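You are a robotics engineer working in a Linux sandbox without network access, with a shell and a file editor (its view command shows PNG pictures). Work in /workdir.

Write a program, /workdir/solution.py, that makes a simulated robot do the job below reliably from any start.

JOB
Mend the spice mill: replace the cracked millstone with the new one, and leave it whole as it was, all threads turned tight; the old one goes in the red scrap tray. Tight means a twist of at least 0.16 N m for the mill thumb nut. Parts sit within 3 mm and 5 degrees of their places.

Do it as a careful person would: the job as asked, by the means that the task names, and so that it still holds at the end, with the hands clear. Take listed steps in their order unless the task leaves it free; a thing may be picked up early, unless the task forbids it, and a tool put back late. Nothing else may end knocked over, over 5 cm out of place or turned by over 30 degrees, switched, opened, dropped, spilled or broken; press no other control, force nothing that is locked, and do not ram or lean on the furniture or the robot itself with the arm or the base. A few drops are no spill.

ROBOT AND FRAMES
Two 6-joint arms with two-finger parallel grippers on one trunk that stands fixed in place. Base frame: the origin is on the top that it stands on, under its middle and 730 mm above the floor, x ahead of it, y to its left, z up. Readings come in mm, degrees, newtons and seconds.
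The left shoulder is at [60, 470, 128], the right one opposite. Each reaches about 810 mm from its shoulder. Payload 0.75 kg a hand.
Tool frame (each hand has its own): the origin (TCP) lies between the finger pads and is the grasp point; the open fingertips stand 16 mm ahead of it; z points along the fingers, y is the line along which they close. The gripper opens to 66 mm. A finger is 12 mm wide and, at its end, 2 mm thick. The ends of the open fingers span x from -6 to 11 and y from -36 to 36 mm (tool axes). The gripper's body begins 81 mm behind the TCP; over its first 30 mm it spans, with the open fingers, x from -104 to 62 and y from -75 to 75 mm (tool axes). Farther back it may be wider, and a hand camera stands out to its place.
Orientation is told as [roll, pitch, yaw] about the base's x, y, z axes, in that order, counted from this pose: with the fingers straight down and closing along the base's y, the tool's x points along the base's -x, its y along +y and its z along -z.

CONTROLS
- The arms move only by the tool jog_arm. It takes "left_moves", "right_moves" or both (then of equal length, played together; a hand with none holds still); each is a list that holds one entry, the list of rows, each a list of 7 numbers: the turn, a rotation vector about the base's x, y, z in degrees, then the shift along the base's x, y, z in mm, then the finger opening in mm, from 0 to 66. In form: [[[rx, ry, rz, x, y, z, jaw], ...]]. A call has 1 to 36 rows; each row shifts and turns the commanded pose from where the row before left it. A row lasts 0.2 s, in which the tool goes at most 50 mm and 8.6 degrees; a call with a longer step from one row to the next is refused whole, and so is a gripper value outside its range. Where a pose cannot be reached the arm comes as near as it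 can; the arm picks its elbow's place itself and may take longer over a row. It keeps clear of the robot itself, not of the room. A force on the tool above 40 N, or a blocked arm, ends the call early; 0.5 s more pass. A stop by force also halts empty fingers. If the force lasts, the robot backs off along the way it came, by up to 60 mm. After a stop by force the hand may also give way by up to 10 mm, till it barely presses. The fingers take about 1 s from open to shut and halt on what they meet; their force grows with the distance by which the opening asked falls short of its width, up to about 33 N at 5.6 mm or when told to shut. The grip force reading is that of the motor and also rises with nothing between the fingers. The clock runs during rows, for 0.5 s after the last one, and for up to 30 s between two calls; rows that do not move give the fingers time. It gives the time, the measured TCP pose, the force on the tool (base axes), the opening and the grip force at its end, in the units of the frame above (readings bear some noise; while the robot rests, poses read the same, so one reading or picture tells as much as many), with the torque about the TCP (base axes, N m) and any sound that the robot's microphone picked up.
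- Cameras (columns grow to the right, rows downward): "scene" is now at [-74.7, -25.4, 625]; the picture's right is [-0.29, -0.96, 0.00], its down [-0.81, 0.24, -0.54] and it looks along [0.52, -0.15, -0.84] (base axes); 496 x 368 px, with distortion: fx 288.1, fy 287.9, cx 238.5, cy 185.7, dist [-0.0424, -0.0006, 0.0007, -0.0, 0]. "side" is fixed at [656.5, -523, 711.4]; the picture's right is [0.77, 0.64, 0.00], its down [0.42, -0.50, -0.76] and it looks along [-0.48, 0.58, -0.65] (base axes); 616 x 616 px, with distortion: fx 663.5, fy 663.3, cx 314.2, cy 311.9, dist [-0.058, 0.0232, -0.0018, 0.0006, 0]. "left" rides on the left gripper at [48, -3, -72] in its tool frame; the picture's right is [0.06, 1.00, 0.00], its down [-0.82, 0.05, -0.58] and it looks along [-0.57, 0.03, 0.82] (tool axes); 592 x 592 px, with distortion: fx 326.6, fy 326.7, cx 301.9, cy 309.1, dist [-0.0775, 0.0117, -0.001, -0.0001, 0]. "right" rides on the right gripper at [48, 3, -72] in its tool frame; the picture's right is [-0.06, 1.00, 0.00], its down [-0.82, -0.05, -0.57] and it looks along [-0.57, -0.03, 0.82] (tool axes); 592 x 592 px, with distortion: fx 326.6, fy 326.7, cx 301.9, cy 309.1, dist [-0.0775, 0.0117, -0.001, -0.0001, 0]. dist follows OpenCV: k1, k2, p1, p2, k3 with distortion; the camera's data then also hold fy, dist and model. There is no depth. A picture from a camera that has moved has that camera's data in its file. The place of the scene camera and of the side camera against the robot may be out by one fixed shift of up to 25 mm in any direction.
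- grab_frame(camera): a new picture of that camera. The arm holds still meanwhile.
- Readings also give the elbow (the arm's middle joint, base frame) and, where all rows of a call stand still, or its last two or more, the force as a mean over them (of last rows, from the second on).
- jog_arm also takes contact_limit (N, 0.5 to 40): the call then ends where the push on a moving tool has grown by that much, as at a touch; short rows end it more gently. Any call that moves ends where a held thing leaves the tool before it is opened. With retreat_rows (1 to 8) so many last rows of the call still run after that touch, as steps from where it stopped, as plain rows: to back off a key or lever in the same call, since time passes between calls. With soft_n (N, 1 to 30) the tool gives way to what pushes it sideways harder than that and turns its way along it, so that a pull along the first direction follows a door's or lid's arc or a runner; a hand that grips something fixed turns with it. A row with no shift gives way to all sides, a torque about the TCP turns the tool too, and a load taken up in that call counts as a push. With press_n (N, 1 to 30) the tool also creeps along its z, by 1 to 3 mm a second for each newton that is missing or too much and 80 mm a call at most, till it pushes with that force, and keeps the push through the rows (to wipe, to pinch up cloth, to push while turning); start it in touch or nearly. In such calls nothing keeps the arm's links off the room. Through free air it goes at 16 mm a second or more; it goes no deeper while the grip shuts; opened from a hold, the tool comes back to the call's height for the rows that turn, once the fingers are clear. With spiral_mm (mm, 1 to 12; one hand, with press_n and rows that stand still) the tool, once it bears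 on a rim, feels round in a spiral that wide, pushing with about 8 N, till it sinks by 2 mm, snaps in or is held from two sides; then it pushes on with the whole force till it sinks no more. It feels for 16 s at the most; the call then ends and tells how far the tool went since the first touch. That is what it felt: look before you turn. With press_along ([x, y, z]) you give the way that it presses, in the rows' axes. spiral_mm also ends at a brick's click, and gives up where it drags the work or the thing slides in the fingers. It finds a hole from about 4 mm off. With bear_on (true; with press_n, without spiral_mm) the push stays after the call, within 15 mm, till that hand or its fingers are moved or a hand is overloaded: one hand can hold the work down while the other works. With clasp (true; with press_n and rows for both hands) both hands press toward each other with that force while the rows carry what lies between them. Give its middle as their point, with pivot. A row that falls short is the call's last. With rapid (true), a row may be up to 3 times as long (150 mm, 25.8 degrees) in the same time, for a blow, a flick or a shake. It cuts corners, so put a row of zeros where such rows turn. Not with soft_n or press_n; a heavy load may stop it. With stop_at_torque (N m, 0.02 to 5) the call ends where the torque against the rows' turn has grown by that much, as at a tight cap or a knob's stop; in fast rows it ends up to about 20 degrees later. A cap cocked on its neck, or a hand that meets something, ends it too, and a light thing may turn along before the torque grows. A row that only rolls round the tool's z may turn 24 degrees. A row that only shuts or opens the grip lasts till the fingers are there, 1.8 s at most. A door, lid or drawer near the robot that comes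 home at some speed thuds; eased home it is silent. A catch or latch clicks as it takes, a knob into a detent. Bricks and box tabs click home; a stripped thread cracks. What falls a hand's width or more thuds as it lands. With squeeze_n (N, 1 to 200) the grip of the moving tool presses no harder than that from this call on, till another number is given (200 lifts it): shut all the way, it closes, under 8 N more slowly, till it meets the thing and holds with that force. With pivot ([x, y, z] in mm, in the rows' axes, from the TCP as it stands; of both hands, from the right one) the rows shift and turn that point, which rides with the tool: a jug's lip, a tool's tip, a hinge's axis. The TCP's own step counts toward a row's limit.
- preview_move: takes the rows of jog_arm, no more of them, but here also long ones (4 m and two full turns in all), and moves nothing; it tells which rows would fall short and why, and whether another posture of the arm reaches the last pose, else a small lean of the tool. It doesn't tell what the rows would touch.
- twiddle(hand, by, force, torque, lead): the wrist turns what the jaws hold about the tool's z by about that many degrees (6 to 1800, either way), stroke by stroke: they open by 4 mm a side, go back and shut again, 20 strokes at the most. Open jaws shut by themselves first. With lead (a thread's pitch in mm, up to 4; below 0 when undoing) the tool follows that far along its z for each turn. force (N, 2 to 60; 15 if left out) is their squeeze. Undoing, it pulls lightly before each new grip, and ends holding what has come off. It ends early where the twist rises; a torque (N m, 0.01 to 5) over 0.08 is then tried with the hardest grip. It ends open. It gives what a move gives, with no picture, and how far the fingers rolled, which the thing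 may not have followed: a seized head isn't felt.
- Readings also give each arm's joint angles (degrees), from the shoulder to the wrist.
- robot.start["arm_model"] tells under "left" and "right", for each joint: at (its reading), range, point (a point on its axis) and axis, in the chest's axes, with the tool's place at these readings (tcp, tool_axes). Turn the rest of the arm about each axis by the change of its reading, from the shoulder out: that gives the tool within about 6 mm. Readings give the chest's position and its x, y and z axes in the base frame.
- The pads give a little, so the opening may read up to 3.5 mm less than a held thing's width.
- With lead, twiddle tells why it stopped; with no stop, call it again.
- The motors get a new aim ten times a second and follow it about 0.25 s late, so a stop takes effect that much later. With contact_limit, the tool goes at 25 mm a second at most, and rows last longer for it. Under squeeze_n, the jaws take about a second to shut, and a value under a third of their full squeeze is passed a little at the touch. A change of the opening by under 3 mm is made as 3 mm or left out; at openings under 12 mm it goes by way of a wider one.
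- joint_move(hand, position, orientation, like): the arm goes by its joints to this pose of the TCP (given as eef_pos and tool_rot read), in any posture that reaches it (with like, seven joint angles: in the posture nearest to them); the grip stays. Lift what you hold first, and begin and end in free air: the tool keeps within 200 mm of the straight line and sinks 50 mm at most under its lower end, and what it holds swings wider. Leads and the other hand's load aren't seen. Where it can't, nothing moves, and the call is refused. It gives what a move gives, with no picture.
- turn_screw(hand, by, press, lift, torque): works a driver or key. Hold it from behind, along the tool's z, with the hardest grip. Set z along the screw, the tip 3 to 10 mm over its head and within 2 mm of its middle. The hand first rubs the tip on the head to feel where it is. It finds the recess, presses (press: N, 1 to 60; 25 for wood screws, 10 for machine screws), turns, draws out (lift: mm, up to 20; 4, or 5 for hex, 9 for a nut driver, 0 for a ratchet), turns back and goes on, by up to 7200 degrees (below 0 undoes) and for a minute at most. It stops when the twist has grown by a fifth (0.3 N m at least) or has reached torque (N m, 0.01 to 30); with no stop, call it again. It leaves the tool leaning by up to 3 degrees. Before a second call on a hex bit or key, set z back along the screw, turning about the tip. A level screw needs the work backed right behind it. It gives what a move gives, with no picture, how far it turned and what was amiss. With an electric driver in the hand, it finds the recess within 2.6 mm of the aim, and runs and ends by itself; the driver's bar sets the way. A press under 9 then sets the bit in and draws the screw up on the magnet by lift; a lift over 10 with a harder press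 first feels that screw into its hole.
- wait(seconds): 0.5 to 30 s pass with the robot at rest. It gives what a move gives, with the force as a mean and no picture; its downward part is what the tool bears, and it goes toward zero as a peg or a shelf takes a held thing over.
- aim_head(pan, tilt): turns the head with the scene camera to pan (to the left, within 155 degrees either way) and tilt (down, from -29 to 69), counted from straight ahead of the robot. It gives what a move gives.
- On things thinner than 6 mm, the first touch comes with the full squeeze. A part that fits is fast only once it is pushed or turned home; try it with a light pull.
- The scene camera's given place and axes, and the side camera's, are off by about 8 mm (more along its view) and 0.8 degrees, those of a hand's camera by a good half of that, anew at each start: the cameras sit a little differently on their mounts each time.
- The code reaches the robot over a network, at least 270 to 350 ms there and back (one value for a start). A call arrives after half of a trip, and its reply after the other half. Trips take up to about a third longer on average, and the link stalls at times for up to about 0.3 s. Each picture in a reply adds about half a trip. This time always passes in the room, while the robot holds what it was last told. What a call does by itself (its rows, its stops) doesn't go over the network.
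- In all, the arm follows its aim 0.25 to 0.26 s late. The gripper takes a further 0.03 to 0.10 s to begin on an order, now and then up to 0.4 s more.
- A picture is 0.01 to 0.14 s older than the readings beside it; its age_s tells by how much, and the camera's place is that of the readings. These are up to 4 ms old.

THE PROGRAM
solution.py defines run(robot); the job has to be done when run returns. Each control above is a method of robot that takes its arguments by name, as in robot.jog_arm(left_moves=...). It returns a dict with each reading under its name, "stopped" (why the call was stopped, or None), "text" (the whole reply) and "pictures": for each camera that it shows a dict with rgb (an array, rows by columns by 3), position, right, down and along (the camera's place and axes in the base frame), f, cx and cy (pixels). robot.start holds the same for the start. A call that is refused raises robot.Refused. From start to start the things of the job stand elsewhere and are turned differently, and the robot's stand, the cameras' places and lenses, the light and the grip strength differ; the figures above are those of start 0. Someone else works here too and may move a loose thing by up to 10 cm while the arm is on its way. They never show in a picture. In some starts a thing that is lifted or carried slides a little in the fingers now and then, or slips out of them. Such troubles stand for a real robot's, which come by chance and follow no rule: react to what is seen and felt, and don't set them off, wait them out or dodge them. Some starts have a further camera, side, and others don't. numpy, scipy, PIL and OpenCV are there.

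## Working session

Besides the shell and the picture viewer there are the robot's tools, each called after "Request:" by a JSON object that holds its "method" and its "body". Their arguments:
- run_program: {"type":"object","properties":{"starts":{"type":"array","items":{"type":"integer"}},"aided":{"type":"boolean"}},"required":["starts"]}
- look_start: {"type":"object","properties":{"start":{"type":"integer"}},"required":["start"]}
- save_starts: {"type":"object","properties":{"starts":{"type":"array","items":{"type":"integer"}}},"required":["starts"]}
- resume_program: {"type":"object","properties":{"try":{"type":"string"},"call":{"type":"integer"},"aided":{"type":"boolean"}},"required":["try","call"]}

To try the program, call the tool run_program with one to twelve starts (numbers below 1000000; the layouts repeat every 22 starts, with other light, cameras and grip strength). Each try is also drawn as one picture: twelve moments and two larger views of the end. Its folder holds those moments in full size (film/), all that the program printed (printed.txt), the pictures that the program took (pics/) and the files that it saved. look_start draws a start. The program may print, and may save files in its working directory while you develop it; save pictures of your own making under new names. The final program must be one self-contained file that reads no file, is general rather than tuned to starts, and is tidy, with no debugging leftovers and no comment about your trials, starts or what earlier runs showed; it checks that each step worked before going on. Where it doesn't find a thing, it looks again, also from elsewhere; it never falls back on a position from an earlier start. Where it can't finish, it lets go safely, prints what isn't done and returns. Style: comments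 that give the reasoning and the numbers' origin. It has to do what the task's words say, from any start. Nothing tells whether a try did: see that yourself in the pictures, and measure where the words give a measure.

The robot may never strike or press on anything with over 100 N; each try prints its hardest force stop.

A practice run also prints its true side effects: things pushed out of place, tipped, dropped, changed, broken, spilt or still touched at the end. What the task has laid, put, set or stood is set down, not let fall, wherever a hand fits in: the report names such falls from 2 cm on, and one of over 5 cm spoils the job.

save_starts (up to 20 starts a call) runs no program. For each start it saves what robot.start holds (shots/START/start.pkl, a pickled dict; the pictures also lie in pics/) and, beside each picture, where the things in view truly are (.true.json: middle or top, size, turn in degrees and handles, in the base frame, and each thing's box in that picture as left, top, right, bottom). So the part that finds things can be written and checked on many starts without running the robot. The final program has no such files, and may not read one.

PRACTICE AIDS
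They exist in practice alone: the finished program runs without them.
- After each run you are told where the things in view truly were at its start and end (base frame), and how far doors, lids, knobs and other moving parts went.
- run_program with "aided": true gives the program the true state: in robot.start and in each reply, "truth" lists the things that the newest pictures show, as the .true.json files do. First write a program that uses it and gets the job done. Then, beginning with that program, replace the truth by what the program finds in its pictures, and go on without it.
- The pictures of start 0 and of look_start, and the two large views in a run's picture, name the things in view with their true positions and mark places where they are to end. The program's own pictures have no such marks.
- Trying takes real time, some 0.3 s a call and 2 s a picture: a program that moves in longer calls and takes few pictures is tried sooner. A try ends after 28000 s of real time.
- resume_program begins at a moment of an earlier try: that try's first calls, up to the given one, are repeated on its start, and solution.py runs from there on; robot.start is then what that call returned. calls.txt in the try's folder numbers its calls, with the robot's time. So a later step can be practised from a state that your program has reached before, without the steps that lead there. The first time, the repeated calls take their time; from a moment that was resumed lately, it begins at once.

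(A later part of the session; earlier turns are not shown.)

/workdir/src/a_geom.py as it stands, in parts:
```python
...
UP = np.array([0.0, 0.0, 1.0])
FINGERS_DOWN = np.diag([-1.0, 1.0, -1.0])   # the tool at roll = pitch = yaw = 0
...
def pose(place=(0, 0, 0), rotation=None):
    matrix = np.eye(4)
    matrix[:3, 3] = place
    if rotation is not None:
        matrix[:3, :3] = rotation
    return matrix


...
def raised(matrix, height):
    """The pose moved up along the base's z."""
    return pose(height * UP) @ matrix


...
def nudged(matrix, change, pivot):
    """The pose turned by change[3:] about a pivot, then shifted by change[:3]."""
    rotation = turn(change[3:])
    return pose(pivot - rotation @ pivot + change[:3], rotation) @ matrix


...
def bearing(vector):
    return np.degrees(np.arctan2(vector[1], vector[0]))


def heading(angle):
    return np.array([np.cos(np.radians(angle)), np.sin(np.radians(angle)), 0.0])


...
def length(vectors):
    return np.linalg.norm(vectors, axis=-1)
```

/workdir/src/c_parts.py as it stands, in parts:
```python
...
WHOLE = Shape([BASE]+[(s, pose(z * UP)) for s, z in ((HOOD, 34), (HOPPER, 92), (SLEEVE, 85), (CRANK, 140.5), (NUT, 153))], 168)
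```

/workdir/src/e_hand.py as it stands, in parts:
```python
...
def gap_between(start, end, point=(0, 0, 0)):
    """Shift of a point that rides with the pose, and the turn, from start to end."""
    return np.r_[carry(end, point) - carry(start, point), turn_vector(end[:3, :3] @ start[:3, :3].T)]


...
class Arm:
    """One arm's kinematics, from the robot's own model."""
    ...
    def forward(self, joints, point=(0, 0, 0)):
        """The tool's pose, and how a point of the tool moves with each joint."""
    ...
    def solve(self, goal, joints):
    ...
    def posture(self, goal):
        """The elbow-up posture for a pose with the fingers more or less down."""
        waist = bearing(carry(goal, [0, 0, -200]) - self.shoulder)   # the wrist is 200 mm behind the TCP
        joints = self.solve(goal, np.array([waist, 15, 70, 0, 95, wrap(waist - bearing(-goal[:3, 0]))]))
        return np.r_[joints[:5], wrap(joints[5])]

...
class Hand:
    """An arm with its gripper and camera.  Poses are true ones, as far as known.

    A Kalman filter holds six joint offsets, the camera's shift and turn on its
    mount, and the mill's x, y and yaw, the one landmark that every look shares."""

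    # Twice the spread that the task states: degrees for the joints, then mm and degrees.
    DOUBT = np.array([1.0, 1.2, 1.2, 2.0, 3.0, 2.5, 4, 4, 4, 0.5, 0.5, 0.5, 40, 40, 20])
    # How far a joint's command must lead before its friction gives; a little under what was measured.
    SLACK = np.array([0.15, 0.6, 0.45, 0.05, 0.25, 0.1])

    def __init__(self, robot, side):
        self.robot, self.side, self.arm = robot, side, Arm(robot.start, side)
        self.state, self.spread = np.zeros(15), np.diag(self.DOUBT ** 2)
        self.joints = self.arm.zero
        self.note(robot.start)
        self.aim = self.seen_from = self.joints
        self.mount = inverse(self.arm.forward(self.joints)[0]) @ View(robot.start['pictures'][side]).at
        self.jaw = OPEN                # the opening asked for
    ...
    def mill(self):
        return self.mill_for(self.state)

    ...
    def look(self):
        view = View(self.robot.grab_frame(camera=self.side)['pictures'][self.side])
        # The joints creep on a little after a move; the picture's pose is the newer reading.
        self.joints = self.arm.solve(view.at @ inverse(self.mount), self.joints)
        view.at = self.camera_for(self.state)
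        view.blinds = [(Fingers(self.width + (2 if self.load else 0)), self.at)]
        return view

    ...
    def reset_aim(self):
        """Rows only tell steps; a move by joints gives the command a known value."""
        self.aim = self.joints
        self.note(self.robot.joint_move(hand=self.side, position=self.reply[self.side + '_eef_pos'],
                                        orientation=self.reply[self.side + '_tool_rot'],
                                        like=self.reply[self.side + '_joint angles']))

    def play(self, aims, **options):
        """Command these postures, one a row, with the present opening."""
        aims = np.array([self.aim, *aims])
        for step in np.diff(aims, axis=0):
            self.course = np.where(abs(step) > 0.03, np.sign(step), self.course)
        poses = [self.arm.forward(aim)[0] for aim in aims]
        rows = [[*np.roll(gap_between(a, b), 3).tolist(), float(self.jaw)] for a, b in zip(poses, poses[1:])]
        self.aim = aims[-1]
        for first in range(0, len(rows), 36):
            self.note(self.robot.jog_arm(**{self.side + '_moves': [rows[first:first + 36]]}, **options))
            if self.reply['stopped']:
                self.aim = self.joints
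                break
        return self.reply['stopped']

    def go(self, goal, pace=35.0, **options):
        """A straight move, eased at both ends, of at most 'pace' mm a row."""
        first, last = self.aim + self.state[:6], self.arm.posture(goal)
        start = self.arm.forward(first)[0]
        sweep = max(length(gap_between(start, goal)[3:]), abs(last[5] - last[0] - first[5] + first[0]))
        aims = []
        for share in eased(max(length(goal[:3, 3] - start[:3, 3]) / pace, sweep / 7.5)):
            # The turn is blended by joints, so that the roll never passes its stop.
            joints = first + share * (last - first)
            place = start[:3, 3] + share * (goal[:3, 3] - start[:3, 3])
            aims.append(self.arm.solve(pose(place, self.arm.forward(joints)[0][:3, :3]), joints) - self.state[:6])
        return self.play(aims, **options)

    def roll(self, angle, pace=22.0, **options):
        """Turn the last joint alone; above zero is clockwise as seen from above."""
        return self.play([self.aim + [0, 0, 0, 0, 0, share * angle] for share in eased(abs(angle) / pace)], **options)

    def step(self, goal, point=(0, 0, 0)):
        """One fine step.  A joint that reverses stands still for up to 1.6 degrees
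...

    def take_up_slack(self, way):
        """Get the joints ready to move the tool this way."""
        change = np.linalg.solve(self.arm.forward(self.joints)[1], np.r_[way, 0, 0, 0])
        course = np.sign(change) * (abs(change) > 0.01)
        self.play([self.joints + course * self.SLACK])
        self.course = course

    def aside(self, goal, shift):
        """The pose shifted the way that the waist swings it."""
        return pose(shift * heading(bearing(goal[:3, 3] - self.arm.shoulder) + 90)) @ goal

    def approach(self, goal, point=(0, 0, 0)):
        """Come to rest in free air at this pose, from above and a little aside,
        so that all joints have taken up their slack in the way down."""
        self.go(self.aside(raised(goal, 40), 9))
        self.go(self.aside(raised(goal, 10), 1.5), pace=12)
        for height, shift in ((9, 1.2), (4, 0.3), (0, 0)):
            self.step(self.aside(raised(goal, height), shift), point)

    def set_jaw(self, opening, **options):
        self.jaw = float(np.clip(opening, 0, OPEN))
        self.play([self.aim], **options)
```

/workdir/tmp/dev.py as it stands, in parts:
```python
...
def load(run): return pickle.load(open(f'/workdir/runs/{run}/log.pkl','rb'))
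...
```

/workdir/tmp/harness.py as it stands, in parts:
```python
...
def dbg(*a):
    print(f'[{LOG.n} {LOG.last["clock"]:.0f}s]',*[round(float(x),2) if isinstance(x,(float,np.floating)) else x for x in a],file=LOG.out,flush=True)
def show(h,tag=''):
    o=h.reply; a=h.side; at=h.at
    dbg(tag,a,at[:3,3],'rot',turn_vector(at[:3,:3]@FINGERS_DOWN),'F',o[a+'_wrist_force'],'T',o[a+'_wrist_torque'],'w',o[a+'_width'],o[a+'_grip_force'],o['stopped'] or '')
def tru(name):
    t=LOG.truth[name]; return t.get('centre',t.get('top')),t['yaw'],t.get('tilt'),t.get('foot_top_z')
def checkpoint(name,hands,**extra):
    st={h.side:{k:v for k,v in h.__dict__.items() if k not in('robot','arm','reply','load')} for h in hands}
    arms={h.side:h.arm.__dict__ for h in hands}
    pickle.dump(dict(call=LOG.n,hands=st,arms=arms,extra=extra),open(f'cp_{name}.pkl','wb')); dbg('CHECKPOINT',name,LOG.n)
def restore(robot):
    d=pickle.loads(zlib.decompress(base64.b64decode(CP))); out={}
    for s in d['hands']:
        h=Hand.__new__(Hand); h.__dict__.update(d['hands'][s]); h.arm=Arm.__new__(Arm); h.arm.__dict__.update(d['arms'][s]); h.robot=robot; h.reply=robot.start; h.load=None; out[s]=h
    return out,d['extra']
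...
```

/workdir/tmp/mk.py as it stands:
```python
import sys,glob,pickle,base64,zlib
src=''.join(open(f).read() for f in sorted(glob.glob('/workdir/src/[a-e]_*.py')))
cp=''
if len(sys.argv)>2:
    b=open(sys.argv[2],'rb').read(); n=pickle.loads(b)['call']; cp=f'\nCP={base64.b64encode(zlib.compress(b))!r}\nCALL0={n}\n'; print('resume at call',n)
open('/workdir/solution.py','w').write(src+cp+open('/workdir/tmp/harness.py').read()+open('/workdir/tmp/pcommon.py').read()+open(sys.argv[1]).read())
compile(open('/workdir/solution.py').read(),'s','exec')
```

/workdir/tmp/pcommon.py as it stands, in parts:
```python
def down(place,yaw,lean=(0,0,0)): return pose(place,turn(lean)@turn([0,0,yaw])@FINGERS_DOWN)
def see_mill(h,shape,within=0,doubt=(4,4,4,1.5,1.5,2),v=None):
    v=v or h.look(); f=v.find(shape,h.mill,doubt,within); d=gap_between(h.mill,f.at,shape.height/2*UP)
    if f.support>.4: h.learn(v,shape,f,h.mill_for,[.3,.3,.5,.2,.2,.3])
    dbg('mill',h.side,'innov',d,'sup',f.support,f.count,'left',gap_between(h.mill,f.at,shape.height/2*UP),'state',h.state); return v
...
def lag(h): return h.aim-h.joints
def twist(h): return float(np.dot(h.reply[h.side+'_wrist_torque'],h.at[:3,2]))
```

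Request:
{"method": "run_program", "body": {"starts": [10], "aided": true}}

```text
start 10: the program ran to its end; ended at 141 s after 65 calls; force stops 0; side effects: none; picture: runs/009_start10/film.png
truly, at the start (base frame, mm): spice mill base middle [171.0, -23.0, 82.0], turned -91.0 degrees; new millstone middle [201.0, 196.0, 28.0], turned -94.0 degrees; drive sleeve middle [171.0, -23.0, 118.0], turned -91.0 degrees; mill hood middle [171.0, -23.0, 68.0], turned -91.0 degrees; mill hopper middle [171.0, -23.0, 110.0], turned -91.0 degrees; mill crank middle [170.0, -56.0, 157.0], turned -91.0 degrees; mill thumb nut middle [171.0, -23.0, 161.0], turned -91.0 degrees; cracked millstone middle [171.0, -23.0, 73.0], turned -91.0 degrees; scrap top [92.0, -226.0, 4.0], turned -106.0 degrees; leaflet middle [472.0, -80.0, 133.0], turned -73.0 degrees; red scrap tray middle [92.0, -226.0, 15.0], turned -106.0 degrees
truly, at the end (base frame, mm): spice mill base middle [170.0, -22.0, 82.0], turned -90.0 degrees; new millstone middle [201.0, 196.0, 28.0], turned -94.0 degrees; drive sleeve middle [170.0, -22.0, 118.0], turned -90.0 degrees; mill hood middle [170.0, -23.0, 68.0], turned -90.0 degrees; mill hopper middle [170.0, -23.0, 110.0], turned -90.0 degrees; mill crank middle [170.0, -55.0, 157.0], turned -89.0 degrees; mill thumb nut middle [170.0, -22.0, 161.0], turned -80.0 degrees; cracked millstone middle [170.0, -23.0, 73.0], turned -90.0 degrees; scrap top [92.0, -226.0, 4.0], turned -106.0 degrees; millstone board middle [123.0, 220.0, 5.0], turned -100.0 degrees; red scrap tray middle [92.0, -226.0, 15.0], turned -106.0 degrees; leaflet middle [472.0, -80.0, 133.0], turned -73.0 degrees
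```

```bash
cd /workdir; cat runs/009_start10/out.txt runs/009_start10/printed.txt | grep -v fingers | cut -c1-200
```

```text
[1 1s] sync right [ 283.1 -211.9  296.1] rot [-0.7  0.5  0.2] F [0.7, 0.2, 1.8] T [0.06, 0.0, 0.04] w 66.0 0.0 
[1 1s] [-0.03 -0.17 -0.02  0.07  0.11 -0.01]
[5 11s] mill right innov [ 1.21  4.63 -0.84  0.19 -1.86  0.19] sup 0.83 376 left [ 0.   -0.   -0.   -0.   -0.02 -0.  ] state [ -0.06  -0.08  -0.     1.75   0.72  -0.06   1.01   0.85   1.42   0.    -0.
[7 16s] mill right innov [-0.94  0.93  0.23 -0.06  0.19 -0.05] sup 0.79 369 left [-0.09  0.1   0.07 -0.08  0.03 -0.03] state [ -0.08  -0.17   0.14   1.71   0.77  -1.32   1.04   0.9    1.72   0.01  -0.
[9 24s] mill right innov [ 1.15 -0.41  0.94  0.02  0.01  0.21] sup 0.77 363 left [ 0.24 -0.12  0.59  0.04  0.11  0.17] state [ -0.04  -0.09   0.08   1.76   0.81  -0.62   1.04   0.92   1.84   0.02  -0.
[11 28s] mill right innov [-0.16 -0.2   0.6   0.05 -0.16 -0.16] sup 0.75 331 left [-0.05 -0.09  0.28  0.03 -0.12 -0.13] state [ -0.05   0.03  -0.05   1.8    0.86  -0.73   1.07   0.94   1.84   0.03  -0
[17 44s] hover right [160.78 -20.03 195.69] rot [  0.37   0.07 -64.1 ] F [1.5, 5.0, 1.5] T [-0.14, -0.01, -0.02] w 66.0 0.0 
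[17 44s] [ 0.02  0.09 -1.69 -0.33  0.13  0.1 ] [-0.16 -1.57 -0.09  0.21 -0.25 -0.32]
[18 44s] mill right innov [-0.15 -0.24 -0.05 -0.64 -0.05 -0.32] sup 0.76 380 left [-0.04  0.    0.2  -0.38 -0.04 -0.27] state [ -0.06  -0.13   0.15   1.83   0.62  -0.42   0.95   0.93   1.79   0.02  -0
[19 46s] [-0.27  0.43 -0.45 -0.74  0.06 -0.04] [-0.07 -1.4  -0.3   0.11 -0.14 -0.2 ]
[20 47s] [-0.27 -0.17 -1.24 -0.87  0.11 -0.01] [-0.1  -1.43 -0.02  0.23 -0.32 -0.21]
[21 48s] [-0.08  0.24  1.05 -0.73  0.06  0.02] [-0.1  -1.48 -0.15  0.27 -0.22 -0.25]
[22 49s] [-0.08  0.03 -1.55 -0.83  0.02  0.03] [-0.08 -1.46  0.12  0.24 -0.48 -0.25]
[23 50s] [-0.18  0.24 -0.54 -0.96  0.07  0.06] [-0.07 -1.36  0.06  0.28 -0.41 -0.31]
[23 50s] CHECKPOINT nut 23
[24 52s] grip right [160.97 -19.75 174.46] rot [  0.92   0.72 -63.96] F [1.6, 3.6, 1.3] T [-0.12, -0.08, -0.06] w 29.2 18.2 
[25 53s] brk 141.52 -1.1 0.18 [-0.11, 0.06, -0.18]
[26 54s] brk 141.21 -1.8 0.24 [-0.07, 0.08, -0.24]
[27 55s] brk 140.14 -1.72 0.24 [0.01, 0.02, -0.24]
[28 56s] brk 139.03 -1.62 0.2 [0.0, 0.07, -0.2]
[29 57s] brk 137.81 -1.4 0.18 [-0.05, 0.03, -0.18]
[30 58s] brk 136.92 -1.5 0.17 [-0.02, 0.04, -0.17]
[31 59s] brk 135.8 -1.38 0.2 [-0.01, 0.03, -0.2]
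[32 60s] brk 134.89 -1.47 0.14 [-0.02, 0.08, -0.14]
[33 61s] brk 133.61 -1.19 0.15 [-0.11, 0.11, -0.15]
[34 62s] brk 132.82 -1.4 0.17 [-0.05, 0.07, -0.17]
[35 63s] brk 131.52 -1.1 0.15 [-0.06, 0.08, -0.15]
[36 64s] brk 130.64 -1.22 0.09 [-0.03, 0.05, -0.09]
[37 64s] ([171.0, -23.0, 161.0], -91.0, 0, [153.0, 168.0])
[38 68s] end right [163.79 -13.34 183.52] rot [ 2.85 -3.5  82.41] F [2.8, 8.0, -4.1] T [0.03, 0.04, -0.01] w 0.0 25.8 stopped in row 11 (right hand): the held thing left the tool; the commanded pose i
[38 68s] [0. 0. 0. 0. 0. 0.] 0.01
[39 68s] ([170.0, -39.0, 166.0], -81.0, 6, [157.0, 175.0]) ([170.0, -71.0, 160.0], -90.0, 9, [135.0, 185.0])
[41 74s] back right [164.76 -16.31 185.1 ] rot [  2.03   1.86 -97.75] F [-0.5, -3.7, -1.5] T [0.08, 0.0, -0.01] w 40.0 0.1 
[42 76s] CHECKPOINT s0 42
[43 82s] end right [163.96 -15.28 184.55] rot [  -0.39    5.36 -178.31] F [-0.8, -1.0, -0.6] T [0.05, -0.06, 0.0] w 0.0 0.0 
[43 82s] [ 0.43 -0.22  0.56 -0.81 -1.13 99.63] -0.0
[44 82s] ([170.0, -22.0, 161.0], -80.0, 0, [153.0, 168.0]) ([170.0, -55.0, 157.0], -90.0, 3, [137.0, 178.0])
[46 89s] back right [163.86 -15.42 184.71] rot [  1.85   1.72 -97.54] F [0.0, -2.0, -0.6] T [0.04, -0.06, 0.05] w 40.0 0.0 
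[47 91s] CHECKPOINT s1 47
[48 96s] end right [164.46 -15.18 184.44] rot [  -0.25    5.22 -178.01] F [0.9, 1.5, -0.9] T [-0.01, 0.01, 0.0] w 0.0 18.5 
[48 96s] [ 0.44 -0.32  0.69 -0.71 -1.23 99.94] 0.0
[49 96s] ([170.0, -22.0, 161.0], -80.0, 0, [153.0, 168.0]) ([170.0, -55.0, 157.0], -90.0, 3, [137.0, 178.0])
[51 103s] back right [163.46 -16.12 185.22] rot [  1.69   1.71 -97.94] F [-1.4, -4.2, -1.9] T [0.12, -0.06, 0.0] w 40.0 0.1 
[52 106s] CHECKPOINT s2 52
[53 111s] end right [164.27 -14.78 184.24] rot [  -0.25    5.37 -178.11] F [1.1, 1.4, 1.2] T [0.02, -0.03, 0.0] w 0.0 0.1 
[53 111s] [ 0.41 -0.32  0.66 -0.73 -1.1  99.81] -0.0
[54 111s] ([170.0, -22.0, 161.0], -80.0, 0, [153.0, 168.0]) ([170.0, -55.0, 157.0], -90.0, 3, [137.0, 178.0])
[56 118s] back right [164.06 -15.72 185.  ] rot [  1.94   1.79 -97.54] F [-0.1, -3.1, -1.2] T [0.08, -0.01, 0.0] w 40.0 0.0 
[57 120s] CHECKPOINT s3 57
[58 126s] end right [164.06 -15.59 184.44] rot [  -0.24    5.21 -178.21] F [-1.2, -3.0, -1.4] T [0.13, -0.05, 0.01] w 0.0 6.1 
[58 126s] [ 0.4  -0.22  0.54 -0.69 -1.18 99.69] -0.01
[59 126s] ([170.0, -22.0, 161.0], -80.0, 0, [153.0, 168.0]) ([170.0, -55.0, 157.0], -90.0, 3, [137.0, 178.0])
[61 132s] back right [163.97 -15.43 184.49] rot [  2.01   1.69 -97.85] F [0.5, -0.3, 0.7] T [0.0, -0.04, 0.0] w 40.0 0.0 
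[62 135s] CHECKPOINT s4 62
[63 140s] end right [163.96 -15.68 184.65] rot [  -0.4     5.21 -178.21] F [-1.5, -3.2, -1.8] T [0.1, -0.07, 0.02] w 0.0 0.0 
[63 140s] [ 0.43 -0.21  0.57 -0.79 -1.24 99.73] -0.02
[65 140s] ([170.0, -22.0, 161.0], -80.0, 0, [153.0, 168.0]) ([170.0, -55.0, 157.0], -89.0, 3, [137.0, 178.0])
[65 140s] CHECKPOINT tw 65
```

```bash
cd /workdir; python3 - <<'E'
import pickle
L=pickle.load(open('runs/009_start10/log.pkl','rb'))
print(L[38][2]['stopped']); print(L[43][2]['text'][:500]); print([k for k in L[43][2]]);print(L[43][2]['text'][-600:])
E
ls runs/009_start10/pics/*.png | tail -12; python3 tmp/mont.py $(ls runs/009_start10/pics/*.png | sed -n 9,11p) -c 3 -s 592 -r
```

```text
stopped in row 11 (right hand): the held thing left the tool; the commanded pose is now the measured one
clock: 81.5
left_eef_pos: [170.1, 118.1, 145.9]
left_tool_rot: [-0.4, -44.2, -90.0]
left_wrist_force: [-0.3, 0.9, 0.3]
left_wrist_torque: [-0.02, -0.03, 0.0]
left_width: 66.0
left_grip_force: 0.0
left_joint angles: [62.4, -15.6, 0.0, 134.2, 44.4, 28.0, -61.5]
left_elbow: [49.1, 489.7, 433.2]
right_eef_pos: [170.3, -13.9, 184.4]
right_tool_rot: [-3.6, 1.7, -178.7]
right_wrist_force: [-0.8, -1.0, -0.6]
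right_wrist_torque: [0.05, -0.06, 0.0]
right_width: 0.0
right_grip_force: 0.0
right_joint angles
['stopped', 'text', 'clock', 'left_eef_pos', 'left_tool_rot', 'left_wrist_force', 'left_wrist_torque', 'left_width', 'left_grip_force', 'left_joint angles', 'left_elbow', 'right_eef_pos', 'right_tool_rot', 'right_wrist_force', 'right_wrist_torque', 'right_width', 'right_grip_force', 'right_joint angles', 'right_elbow', "right joints allow a turn about the tool's z of", 'chest position', 'chest axes', 'head pan, tilt', 'truth', 'pictures']
.0
left_grip_force: 0.0
left_joint angles: [62.4, -15.6, 0.0, 134.2, 44.4, 28.0, -61.5]
left_elbow: [49.1, 489.7, 433.2]
right_eef_pos: [170.3, -13.9, 184.4]
right_tool_rot: [-3.6, 1.7, -178.7]
right_wrist_force: [-0.8, -1.0, -0.6]
right_wrist_torque: [0.05, -0.06, 0.0]
right_width: 0.0
right_grip_force: 0.0
right_joint angles: [76.7, 19.4, 0.0, 72.1, -0.8, 84.6, -104.7]
right_elbow: [96.0, -318.0, 391.0]
right joints allow a turn about the tool's z of: [280.0, -70.0]
chest position: [0.0, 0.0, 127.9]
chest axes: [[1.0, 0.0, 0.0], [0.0, 1.0, 0.0], [0.0, 0.0, 1.0]]
head pan, tilt: [-20.3, 68.8]
runs/009_start10/pics/009_right.png
runs/009_start10/pics/012_right.png
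runs/009_start10/pics/014_right.png
runs/009_start10/pics/024_right.png
runs/009_start10/pics/046_right.png
runs/009_start10/pics/049_left.png
runs/009_start10/pics/056_left.png
runs/009_start10/pics/063_left.png
runs/009_start10/pics/070_left.png
runs/009_start10/pics/077_left.png
runs/009_start10/pics/084_left.png
runs/009_start10/pics/085_right.png
```

View /workdir/tmp/m.png

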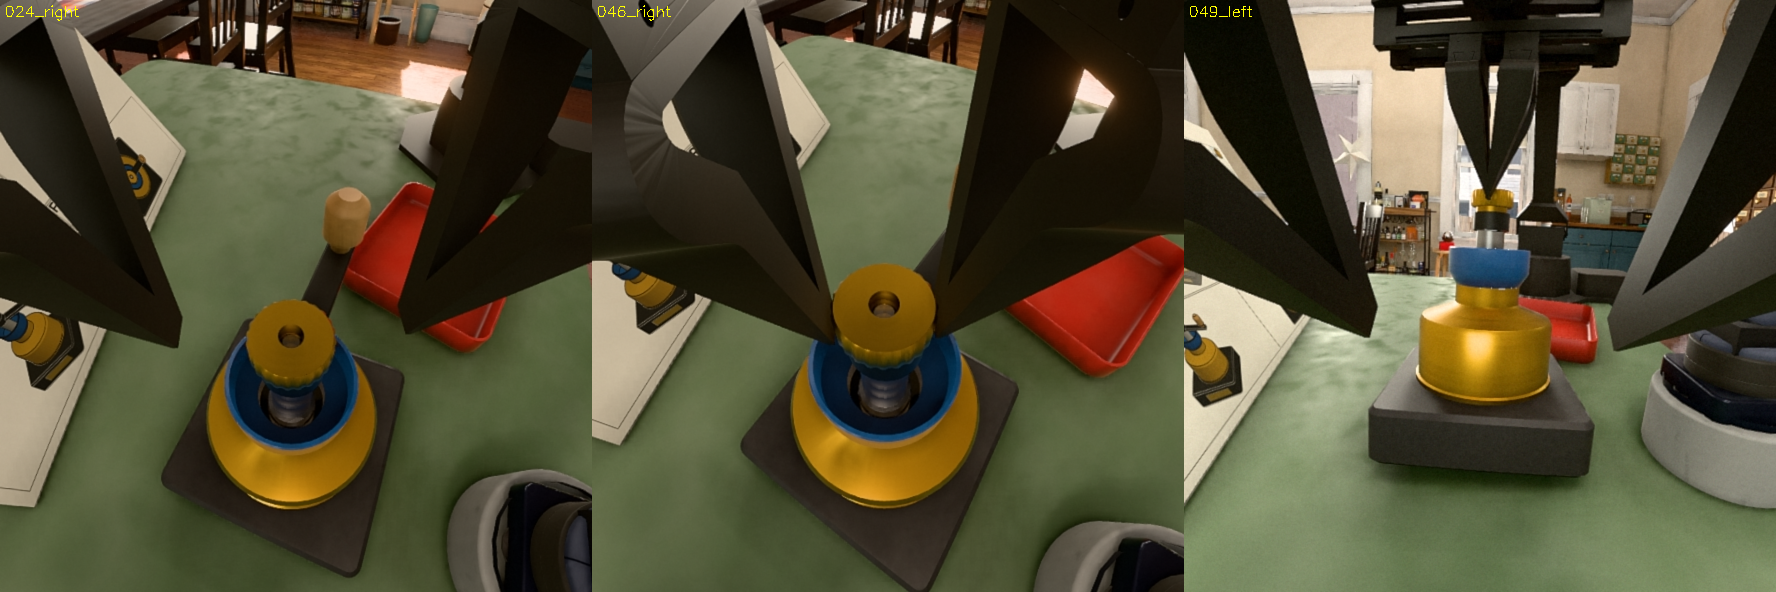

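```bash
cd /workdir; cat > tmp/t3.py <<'E'
from dev import *
def lags(run,side,upto=999):
    L=load(run); A=Arm(L[0][2],side); C=None
    def rd(o): return pose(o[side+'_eef_pos'],Rotation.from_euler('xyz',o[side+'_tool_rot'],degrees=True).as_matrix()@FINGERS_DOWN)
    C=rd(L[0][2]); qa0=None
    for i,(n,k,o) in enumerate(L[:upto]):
        if n=='joint_move' and k['hand']==side: C=pose(k['position'],Rotation.from_euler('xyz',k['orientation'],degrees=True).as_matrix()@FINGERS_DOWN)
        elif n=='jog_arm' and side+'_moves' in k:
            for r in k[side+'_moves'][0]: C=nudged(C,np.r_[r[3:6],r[:3]],C[:3,3].copy())
            if o['stopped']: C=rd(o)
        else: continue
        q=A.solve(rd(o),np.array(o[side+'_joint angles'])[Arm.MOVING]); qa=A.solve(C,q)
        print(i,q,'move',np.sign(np.round(qa-(qa if qa0 is None else qa0),1)).astype(int),'lag',qa-q,C[:3,3]-rd(o)[:3,3],o[side+'_wrist_force']); qa0=qa
if __name__=='__main__': lags('009_start10','right',26); lags('009_start10','left',26)
E
python3 tmp/t3.py
```

```text
1 [ 49.2   -1.49  78.69  -0.05 103.69  48.93] move [0 0 0 0 0 0] lag [-0.03 -0.17 -0.02  0.07  0.11 -0.01] [-0.6 -0.6  1.1] [0.7, 0.2, 1.8]
4 [ 76.02  22.63  55.55  -0.08 102.88   6.44] move [ 1  1 -1  0 -1 -1] lag [ 0.03 -0.52 -0.44  0.09 -0.06 -0.45] [-0.5  0.3  6.4] [-2.1, -5.5, -2.8]
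6 [76.01 22.62 59.38 -1.7  98.71 75.72] move [ 1 -1  1 -1 -1  1] lag [ 0.1  -1.2  -0.15 -0.01  0.    0.34] [-1.15 -1.47 10.47] [0.9, 3.2, 1.1]
8 [ 76.01  22.53  59.59  -1.88  98.82 -52.43] move [ 0  1 -1  0  0 -1] lag [ 0.12 -0.99 -0.53  0.14 -0.13 -0.26] [-1.39  0.52 10.73] [-0.7, -1.4, -1.0]
10 [76.05 22.45 63.96 -1.87 94.85  6.34] move [ 0 -1  1  0 -1  1] lag [ 0.03 -1.62 -0.01  0.12 -0.39  0.28] [-0.87 -0.69 13.17] [0.0, 3.1, 0.2]
13 [ 78.43  22.37  59.92  -1.67  98.42 142.83] move [ 1  1 -1  0  1  1] lag [ 0.12 -0.91 -0.65 -0.1  -0.    0.35] [-0.56  0.3  10.79] [0.8, -0.1, -0.8]
14 [ 77.79  22.36  66.18  -1.84  92.38 142.45] move [-1 -1  1  0 -1 -1] lag [-0.17 -1.7   0.08  0.07 -0.17 -0.22] [ 0.75 -1.96 13.39] [0.8, 5.0, 1.2]
15 [ 77.52  20.77  66.64  -1.83  92.01 142.18] move [-1 -1  1  1 -1 -1] lag [-0.11 -1.87 -0.01  0.11 -0.2  -0.19] [ 0.06 -2.   15.2 ] [0.5, 4.7, 0.7]
16 [ 77.49  20.25  67.96  -1.81  90.7  142.09] move [-1 -1  1  1 -1 -1] lag [-0.13 -1.53 -0.46  0.15  0.13 -0.19] [ 0.3  -1.16 14.81] [1.1, 6.0, 1.4]
17 [ 77.46  20.28  68.43  -1.83  90.06 142.17] move [-1  0  1  0 -1  0] lag [-0.16 -1.57 -0.09  0.21 -0.25 -0.32] [ 0.34 -1.   13.13] [1.5, 5.0, 1.5]
19 [ 77.37  20.12  69.92  -1.7   88.56 141.64] move [ 0  0  1  0 -1 -1] lag [-0.07 -1.4  -0.3   0.11 -0.14 -0.2 ] [ 0.15 -0.22 12.98] [1.1, 5.2, 1.5]
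20 [ 77.39  20.15  70.68  -1.72  87.63 141.69] move [ 0  0  1  1 -1  0] lag [-0.1  -1.43 -0.02  0.23 -0.32 -0.21] [-0.09 -0.37 11.74] [0.4, 3.6, 0.5]
21 [ 77.4   20.19  71.82  -1.7   86.6  141.72] move [ 0  0  1  1 -1  0] lag [-0.1  -1.48 -0.15  0.27 -0.22 -0.25] [-0.15 -0.14 12.79] [0.5, 5.2, 1.5]
22 [ 77.38  20.18  71.91  -1.64  86.43 141.7 ] move [ 0  0  1  0 -1  0] lag [-0.08 -1.46  0.12  0.24 -0.48 -0.25] [-0.23 -0.15 11.26] [0.7, 4.4, 1.0]
23 [ 77.37  20.07  72.84  -1.66  85.47 141.72] move [ 0  0  1  0 -1  0] lag [-0.07 -1.36  0.06  0.28 -0.41 -0.31] [-0.4   0.07 10.73] [0.2, 3.9, 2.2]
24 [ 77.27  20.05  72.9   -1.45  85.34 141.52] move [0 0 0 0 0 0] lag [ 0.03 -1.33  0.    0.07 -0.28 -0.1 ] [-0.5  -0.13 10.83] [1.6, 3.6, 1.3]
25 [ 77.27  20.05  72.9   -1.45  85.34 141.52] move [ 0  0  0  0  0 -1] lag [ 0.03 -1.33  0.    0.07 -0.28 -1.1 ] [-0.5  -0.13 10.83] [0.0, 4.7, 0.6]
2 [  0.12  -2.43  80.98  -0.1  102.49  -0.04] move [0 0 0 0 0 0] lag [ 0.02 -0.08 -0.18 -0.    0.06 -0.08] [ 0.  -0.1  1.4] [0.8, 0.1, 1.4]
3 [ 59.83 -14.46  96.73  -0.04  98.79 -30.01] move [ 1 -1  1  1 -1 -1] lag [-0.06 -0.24 -0.96  0.02  0.17 -0.26] [ 0.9 -1.1  6.1] [-0.8, 0.9, 0.2]
12 [ 62.22 -15.85 133.98  44.27  28.19 -61.77] move [ 1 -1  1  1 -1 -1] lag [ 0.15 -0.18  0.17  0.6  -0.51  0.01] [-0.2 -0.7  1.2] [0.9, -0.2, 2.0]
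```

```bash
cd /workdir; python3 - <<'E'
s=open('src/e_hand.py').read()
a=s.index("    def take_up_slack"); b=s.index("    def aside")
s=s[:a]+s[b:]
s=s.replace('''    # How far a joint's command must lead before its friction gives; a little under what was measured.
    SLACK = np.array([0.15, 0.6, 0.45, 0.05, 0.25, 0.1])
''','')
s=s.replace('''            if self.reply['stopped']:
                self.aim = self.joints
                break
        return self.reply['stopped']
''','''            if self.reply['stopped']:
                self.aim = self.joints   # a stop sets the command to the measured pose
                break
        return self.reply['stopped']

    def above(self, goal):
        """The command that leaves the hand at the goal: it hangs 11 mm low at a
        reach of 470 mm, and that grows with the square of the reach."""
        return raised(goal, length((goal[:3, 3] - self.arm.shoulder)[:2]) ** 2 / 20000)
''')
s=s.replace("self.arm.posture(goal)\n        start","self.arm.posture(goal)\n        start").replace('''        first, last = self.aim + self.state[:6], self.arm.posture(goal)''','''        goal = self.above(goal)
        first, last = self.aim + self.state[:6], self.arm.posture(goal)''')
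open('src/e_hand.py','w').write(s)
E
cat > tmp/p2.py <<'E'
def main(r):
    H,x=restore(r); R,L=H['right'],H['left']
    g=down(R.mill[:3,3]+166*UP,69)
    R.approach(raised(g,20)); show(R,'hover'); dbg(gap_between(R.at,raised(g,20)),lag(R)); see_mill(R,WHOLE)
    g=down(R.mill[:3,3]+166*UP,69)
    for hgt in (15,10,6,3,0):
        R.step(raised(g,hgt)); dbg(gap_between(R.at,raised(g,hgt)),lag(R))
    R.set_jaw(0,squeeze_n=200); show(R,'grip'); R.look(); L.look()
    for k in range(14):
        if R.roll(-1 if k<8 else -3): break
        dbg('brk',R.joints[5],lag(R)[5],twist(R),R.reply['right_wrist_torque'],R.width,tru('mill thumb nut'))
    R.look(); dbg(tru('mill thumb nut'),tru('mill crank'))
    checkpoint('brk',[R,L])
E
python3 tmp/mk.py tmp/p2.py runs/009_start10/cp_nut.pkl
```

```text
resume at call 23
```

Request:
{"method": "resume_program", "body": {"try": "009_start10", "call": 23, "aided": true}}

```text
start 10: the program ran to its end; ended at 85 s after 29 calls; force stops 0; side effects: ml crank is still touched; ml nut is still touched; picture: runs/010_start10/film.png
truly, at the start (base frame, mm): spice mill base middle [171.0, -23.0, 82.0], turned -91.0 degrees; new millstone middle [201.0, 196.0, 28.0], turned -94.0 degrees; drive sleeve middle [171.0, -23.0, 118.0], turned -91.0 degrees; mill hood middle [171.0, -23.0, 68.0], turned -91.0 degrees; mill hopper middle [171.0, -23.0, 110.0], turned -91.0 degrees; mill crank middle [170.0, -56.0, 157.0], turned -91.0 degrees; mill thumb nut middle [171.0, -23.0, 161.0], turned -91.0 degrees; cracked millstone middle [171.0, -23.0, 73.0], turned -91.0 degrees; scrap top [92.0, -226.0, 4.0], turned -106.0 degrees; leaflet middle [472.0, -80.0, 133.0], turned -73.0 degrees; red scrap tray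 middle [92.0, -226.0, 15.0], turned -106.0 degrees
truly, at the end (base frame, mm): spice mill base middle [171.0, -23.0, 82.0], turned -91.0 degrees; new millstone middle [201.0, 196.0, 28.0], turned -94.0 degrees; drive sleeve middle [171.0, -22.0, 118.0], turned -84.0 degrees; mill hood middle [171.0, -23.0, 68.0], turned -91.0 degrees; mill hopper middle [171.0, -23.0, 110.0], turned -91.0 degrees; mill crank middle [175.0, -55.0, 158.0], turned -81.0 degrees; mill thumb nut middle [171.0, -23.0, 161.0], turned -72.0 degrees; cracked millstone middle [171.0, -22.0, 73.0], turned -90.0 degrees; scrap top [92.0, -226.0, 4.0], turned -106.0 degrees; millstone board middle [123.0, 220.0, 5.0], turned -100.0 degrees; red scrap tray middle [92.0, -226.0, 15.0], turned -106.0 degrees; leaflet middle [472.0, -80.0, 133.0], turned -73.0 degrees
```

```bash
cd /workdir; ls runs | tail -2; d=runs/$(ls runs | tail -1); cat $d/out.txt $d/printed.txt | grep -v fingers | cut -c1-200; python3 tmp/mont.py $(ls $d/pics/*.png | tail -3) -c 3 -s 592 -r
```

```text
009_start10
010_start10
[28 62s] hover right [160.95 -19.85 185.17] rot [ 0.01  0.01 69.02] F [1.7, 5.7, 1.6] T [-0.1, 0.02, -0.02] w 40.0 0.0 
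[28 62s] [-0.27  0.13  0.83 -0.   -0.01 -0.02] [-0.01 -1.71 -0.17  0.1  -0.17  0.31]
[29 62s] mill right innov [ 0.13  0.3   0.22  0.05 -0.16 -0.05] sup 0.75 350 left [ 0.03  0.09  0.07  0.02 -0.11 -0.04] state [ -0.06  -0.18   0.25   1.86   0.59  -0.21   0.96   0.92   1.77   0.01  -0
[30 63s] [-0.47  0.27 -2.12 -0.07 -0.01  0.3 ] [ 0.01 -1.65  0.13  0.21 -0.62  0.03]
[31 64s] [ 0.13  0.18  0.48 -0.34 -0.13 -0.04] [ 0.   -1.51 -0.18  0.18 -0.29  0.08]
[32 66s] [ 0.33  0.29 -0.14 -0.37 -0.22 -0.02] [ 0.03 -1.51 -0.17  0.05 -0.39  0.13]
[33 67s] [ 0.42 -0.71 -2.13 -0.69 -0.2  -0.01] [ 0.01 -1.49  0.21 -0.08 -0.61  0.14]
[34 68s] [ 0.01  0.11  2.7  -0.71  0.02 -0.05] [-0.01 -1.41 -0.44 -0.03  0.13  0.17]
[35 69s] grip right [159.96 -20.51 162.89] rot [ 0.37 -0.48 69.15] F [0.9, 4.2, -0.5] T [0.01, 0.01, 0.01] w 27.3 33.3 
[38 71s] brk 8.33 -0.73 0.08 [-0.17, -0.08, -0.08] 27.3 ([171.0, -23.0, 161.0], -91.0, 0, [153.0, 168.0])
[39 72s] brk 7.62 -1.02 0.14 [-0.07, 0.1, -0.14] 27.2 ([171.0, -23.0, 161.0], -91.0, 0, [153.0, 168.0])
[40 73s] brk 6.81 -1.21 0.09 [-0.08, 0.03, -0.09] 27.1 ([171.0, -23.0, 161.0], -91.0, 0, [153.0, 168.0])
[41 74s] brk 5.55 -0.94 0.06 [-0.01, -0.02, -0.06] 27.0 ([171.0, -23.0, 161.0], -91.0, 0, [153.0, 168.0])
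[42 75s] brk 4.79 -1.19 0.11 [-0.02, 0.04, -0.11] 26.9 ([171.0, -23.0, 161.0], -91.0, 0, [153.0, 168.0])
[43 76s] brk 3.72 -1.12 0.11 [0.01, 0.02, -0.11] 26.8 ([171.0, -23.0, 161.0], -91.0, 0, [153.0, 168.0])
[44 78s] brk 3.17 -1.56 0.25 [-0.07, 0.06, -0.25] 26.7 ([171.0, -23.0, 161.0], -91.0, 0, [153.0, 168.0])
[45 78s] brk 2.66 -2.05 0.3 [-0.07, 0.06, -0.3] 26.7 ([171.0, -23.0, 161.0], -91.0, 0, [153.0, 168.0])
[46 80s] brk -0.29 -2.1 0.3 [0.14, 0.02, -0.3] 26.7 ([171.0, -23.0, 161.0], -88.0, 0, [153.0, 168.0])
[47 81s] brk -2.88 -2.52 0.35 [0.12, 0.04, -0.35] 26.7 ([171.0, -23.0, 161.0], -85.0, 0, [153.0, 168.0])
[48 82s] brk -6.27 -2.12 0.27 [0.15, 0.05, -0.27] 26.7 ([171.0, -23.0, 161.0], -82.0, 0, [153.0, 168.0])
[49 83s] brk -9.82 -1.58 0.24 [0.08, 0.02, -0.24] 26.7 ([171.0, -23.0, 161.0], -79.0, 0, [153.0, 168.0])
[50 84s] brk -12.7 -1.7 0.24 [-0.17, 0.13, -0.24] 26.7 ([171.0, -23.0, 161.0], -76.0, 0, [153.0, 168.0])
[51 85s] brk -16.06 -1.34 0.23 [0.09, 0.03, -0.23] 26.7 ([171.0, -23.0, 161.0], -72.0, 0, [153.0, 168.0])
[52 85s] ([171.0, -23.0, 161.0], -72.0, 0, [153.0, 168.0]) ([175.0, -55.0, 158.0], -81.0, 2, [138.0, 178.0])
[52 85s] CHECKPOINT brk 52
```

View /workdir/tmp/m.png

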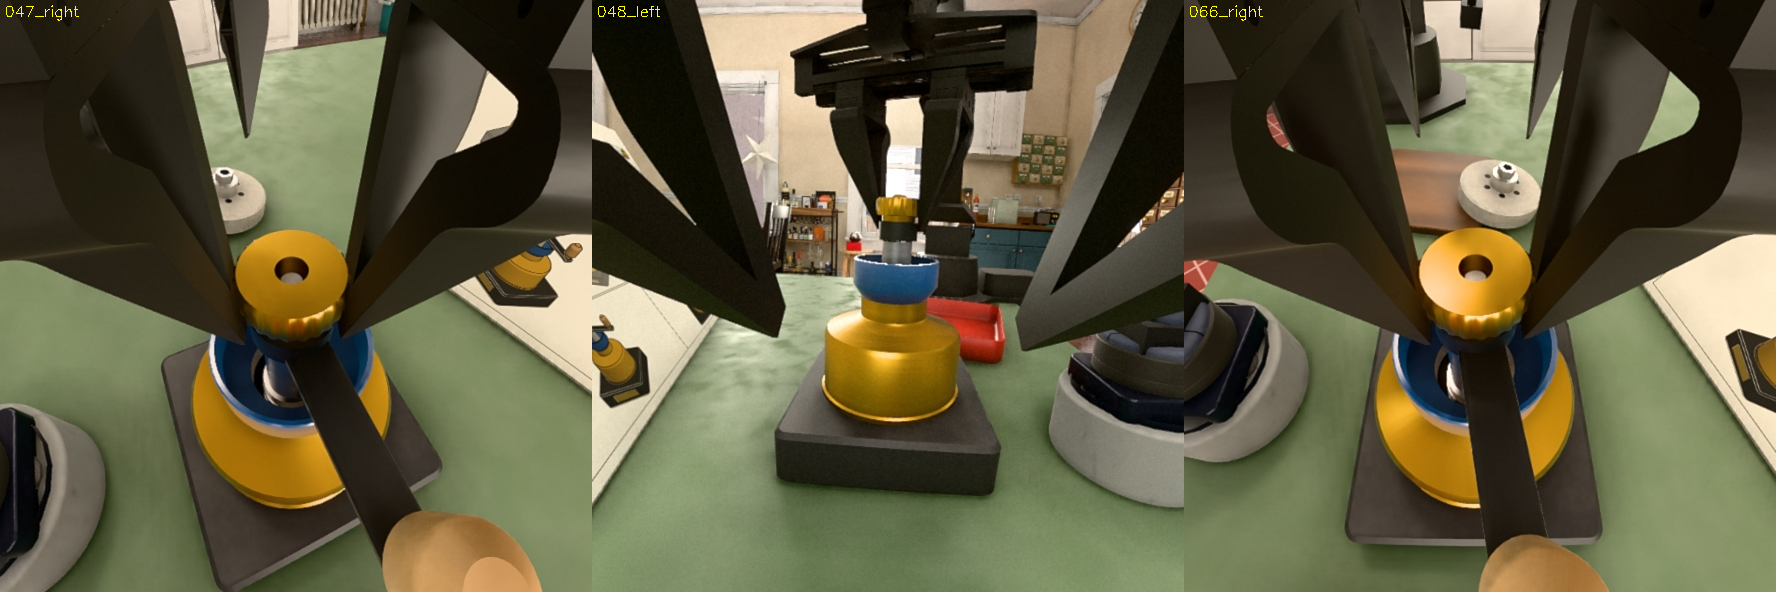

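```bash
cd /workdir; cat > tmp/p3.py <<'E'
def main(r):
    c,yaw,_,_=tru('spice mill base'); side='right' if c[1]<0 else 'left'; s=-1 if side=='right' else 1
    h=Hand(r,side); h.reset_aim()
    for place in ([c[0],c[1],205],[250,s*150,110]):
        g=down(place,bearing(np.array(place)-h.arm.shoulder))
        if place[2]<200: g=down([60+400*np.cos(.3),s*(470+60),110],0)
        for per,rows,calls in ((1,1,10),(2,1,10),(.25,8,8),(.5,8,6),(1,4,6),(1,8,4),(3,1,8),(.5,2,10)):
            h.go(raised(g,75)); h.go(raised(g,40),pace=12); out=[]
            for k in range(calls):
                a=h.arm.forward(h.aim)[0]
                h.play([h.arm.solve(raised(a,-per*(j+1)),h.aim) for j in range(rows)])
                out.append(gap_between(h.at,h.arm.forward(h.aim)[0]))
            out=np.array(out); rad=out[:,:3]@heading(h.joints[0])
            dbg(per,rows,'z',out[:,2].round(1),'rad',rad.round(1))
        h.go(raised(g,290-g[2,3]))
E
python3 tmp/mk.py tmp/p3.py
```

```text
(no output)
```

Request:
{"method": "run_program", "body": {"starts": [10,4], "aided": true}}

```text
start 10: the program ran to its end; ended at 259 s after 159 calls; force stops 0; side effects: none; picture: runs/011_start10/film.png
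truly, at the start (base frame, mm): spice mill base middle [171.0, -23.0, 82.0], turned -91.0 degrees; new millstone middle [201.0, 196.0, 28.0], turned -94.0 degrees; drive sleeve middle [171.0, -23.0, 118.0], turned -91.0 degrees; mill hood middle [171.0, -23.0, 68.0], turned -91.0 degrees; mill hopper middle [171.0, -23.0, 110.0], turned -91.0 degrees; mill crank middle [170.0, -56.0, 157.0], turned -91.0 degrees; mill thumb nut middle [171.0, -23.0, 161.0], turned -91.0 degrees; cracked millstone middle [171.0, -23.0, 73.0], turned -91.0 degrees; scrap top [92.0, -226.0, 4.0], turned -106.0 degrees; leaflet middle [472.0, -80.0, 133.0], turned -73.0 degrees; red scrap tray middle [92.0, -226.0, 15.0], turned -106.0 degrees
truly, at the end (base frame, mm): spice mill base middle [171.0, -23.0, 82.0], turned -91.0 degrees; new millstone middle [201.0, 196.0, 28.0], turned -94.0 degrees; drive sleeve middle [171.0, -23.0, 118.0], turned -91.0 degrees; mill hood middle [171.0, -23.0, 68.0], turned -91.0 degrees; mill hopper middle [171.0, -23.0, 110.0], turned -91.0 degrees; mill crank middle [170.0, -56.0, 157.0], turned -91.0 degrees; mill thumb nut middle [171.0, -23.0, 161.0], turned -91.0 degrees; cracked millstone middle [171.0, -23.0, 73.0], turned -91.0 degrees; scrap top [92.0, -226.0, 4.0], turned -106.0 degrees

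start 4: the program ran to its end; ended at 258 s after 159 calls; force stops 0; side effects: none; picture: runs/011_start4/film.png
truly, at the start (base frame, mm): spice mill base middle [154.0, 3.0, 82.0], turned -116.0 degrees; new millstone middle [195.0, 282.0, 31.0], turned 170.0 degrees; drive sleeve middle [154.0, 3.0, 118.0], turned -116.0 degrees; mill hood middle [154.0, 3.0, 68.0], turned -116.0 degrees; mill hopper middle [154.0, 3.0, 110.0], turned -116.0 degrees; mill crank middle [140.0, -27.0, 157.0], turned -116.0 degrees; mill thumb nut middle [154.0, 3.0, 161.0], turned -116.0 degrees; cracked millstone middle [154.0, 3.0, 73.0], turned -116.0 degrees; scrap top [84.0, -222.0, 4.0], turned -61.0 degrees; leaflet middle [466.0, -46.0, 133.0], turned -103.0 degrees; red scrap tray middle [84.0, -222.0, 15.0], turned -61.0 degrees; millstone board middle [148.0, 260.0, 5.0], turned -95.0 degrees
truly, at the end (base frame, mm): spice mill base middle [154.0, 3.0, 82.0], turned -116.0 degrees; new millstone middle [195.0, 282.0, 31.0], turned 170.0 degrees; drive sleeve middle [154.0, 3.0, 118.0], turned -116.0 degrees; mill hood middle [154.0, 3.0, 68.0], turned -116.0 degrees; mill hopper middle [154.0, 3.0, 110.0], turned -116.0 degrees; mill crank middle [140.0, -27.0, 157.0], turned -116.0 degrees; mill thumb nut middle [154.0, 3.0, 161.0], turned -116.0 degrees; cracked millstone middle [154.0, 3.0, 73.0], turned -116.0 degrees; scrap top [84.0, -222.0, 4.0], turned -61.0 degrees; leaflet middle [466.0, -46.0, 133.0], turned -103.0 degrees; red scrap tray middle [84.0, -222.0, 15.0], turned -61.0 degrees
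```

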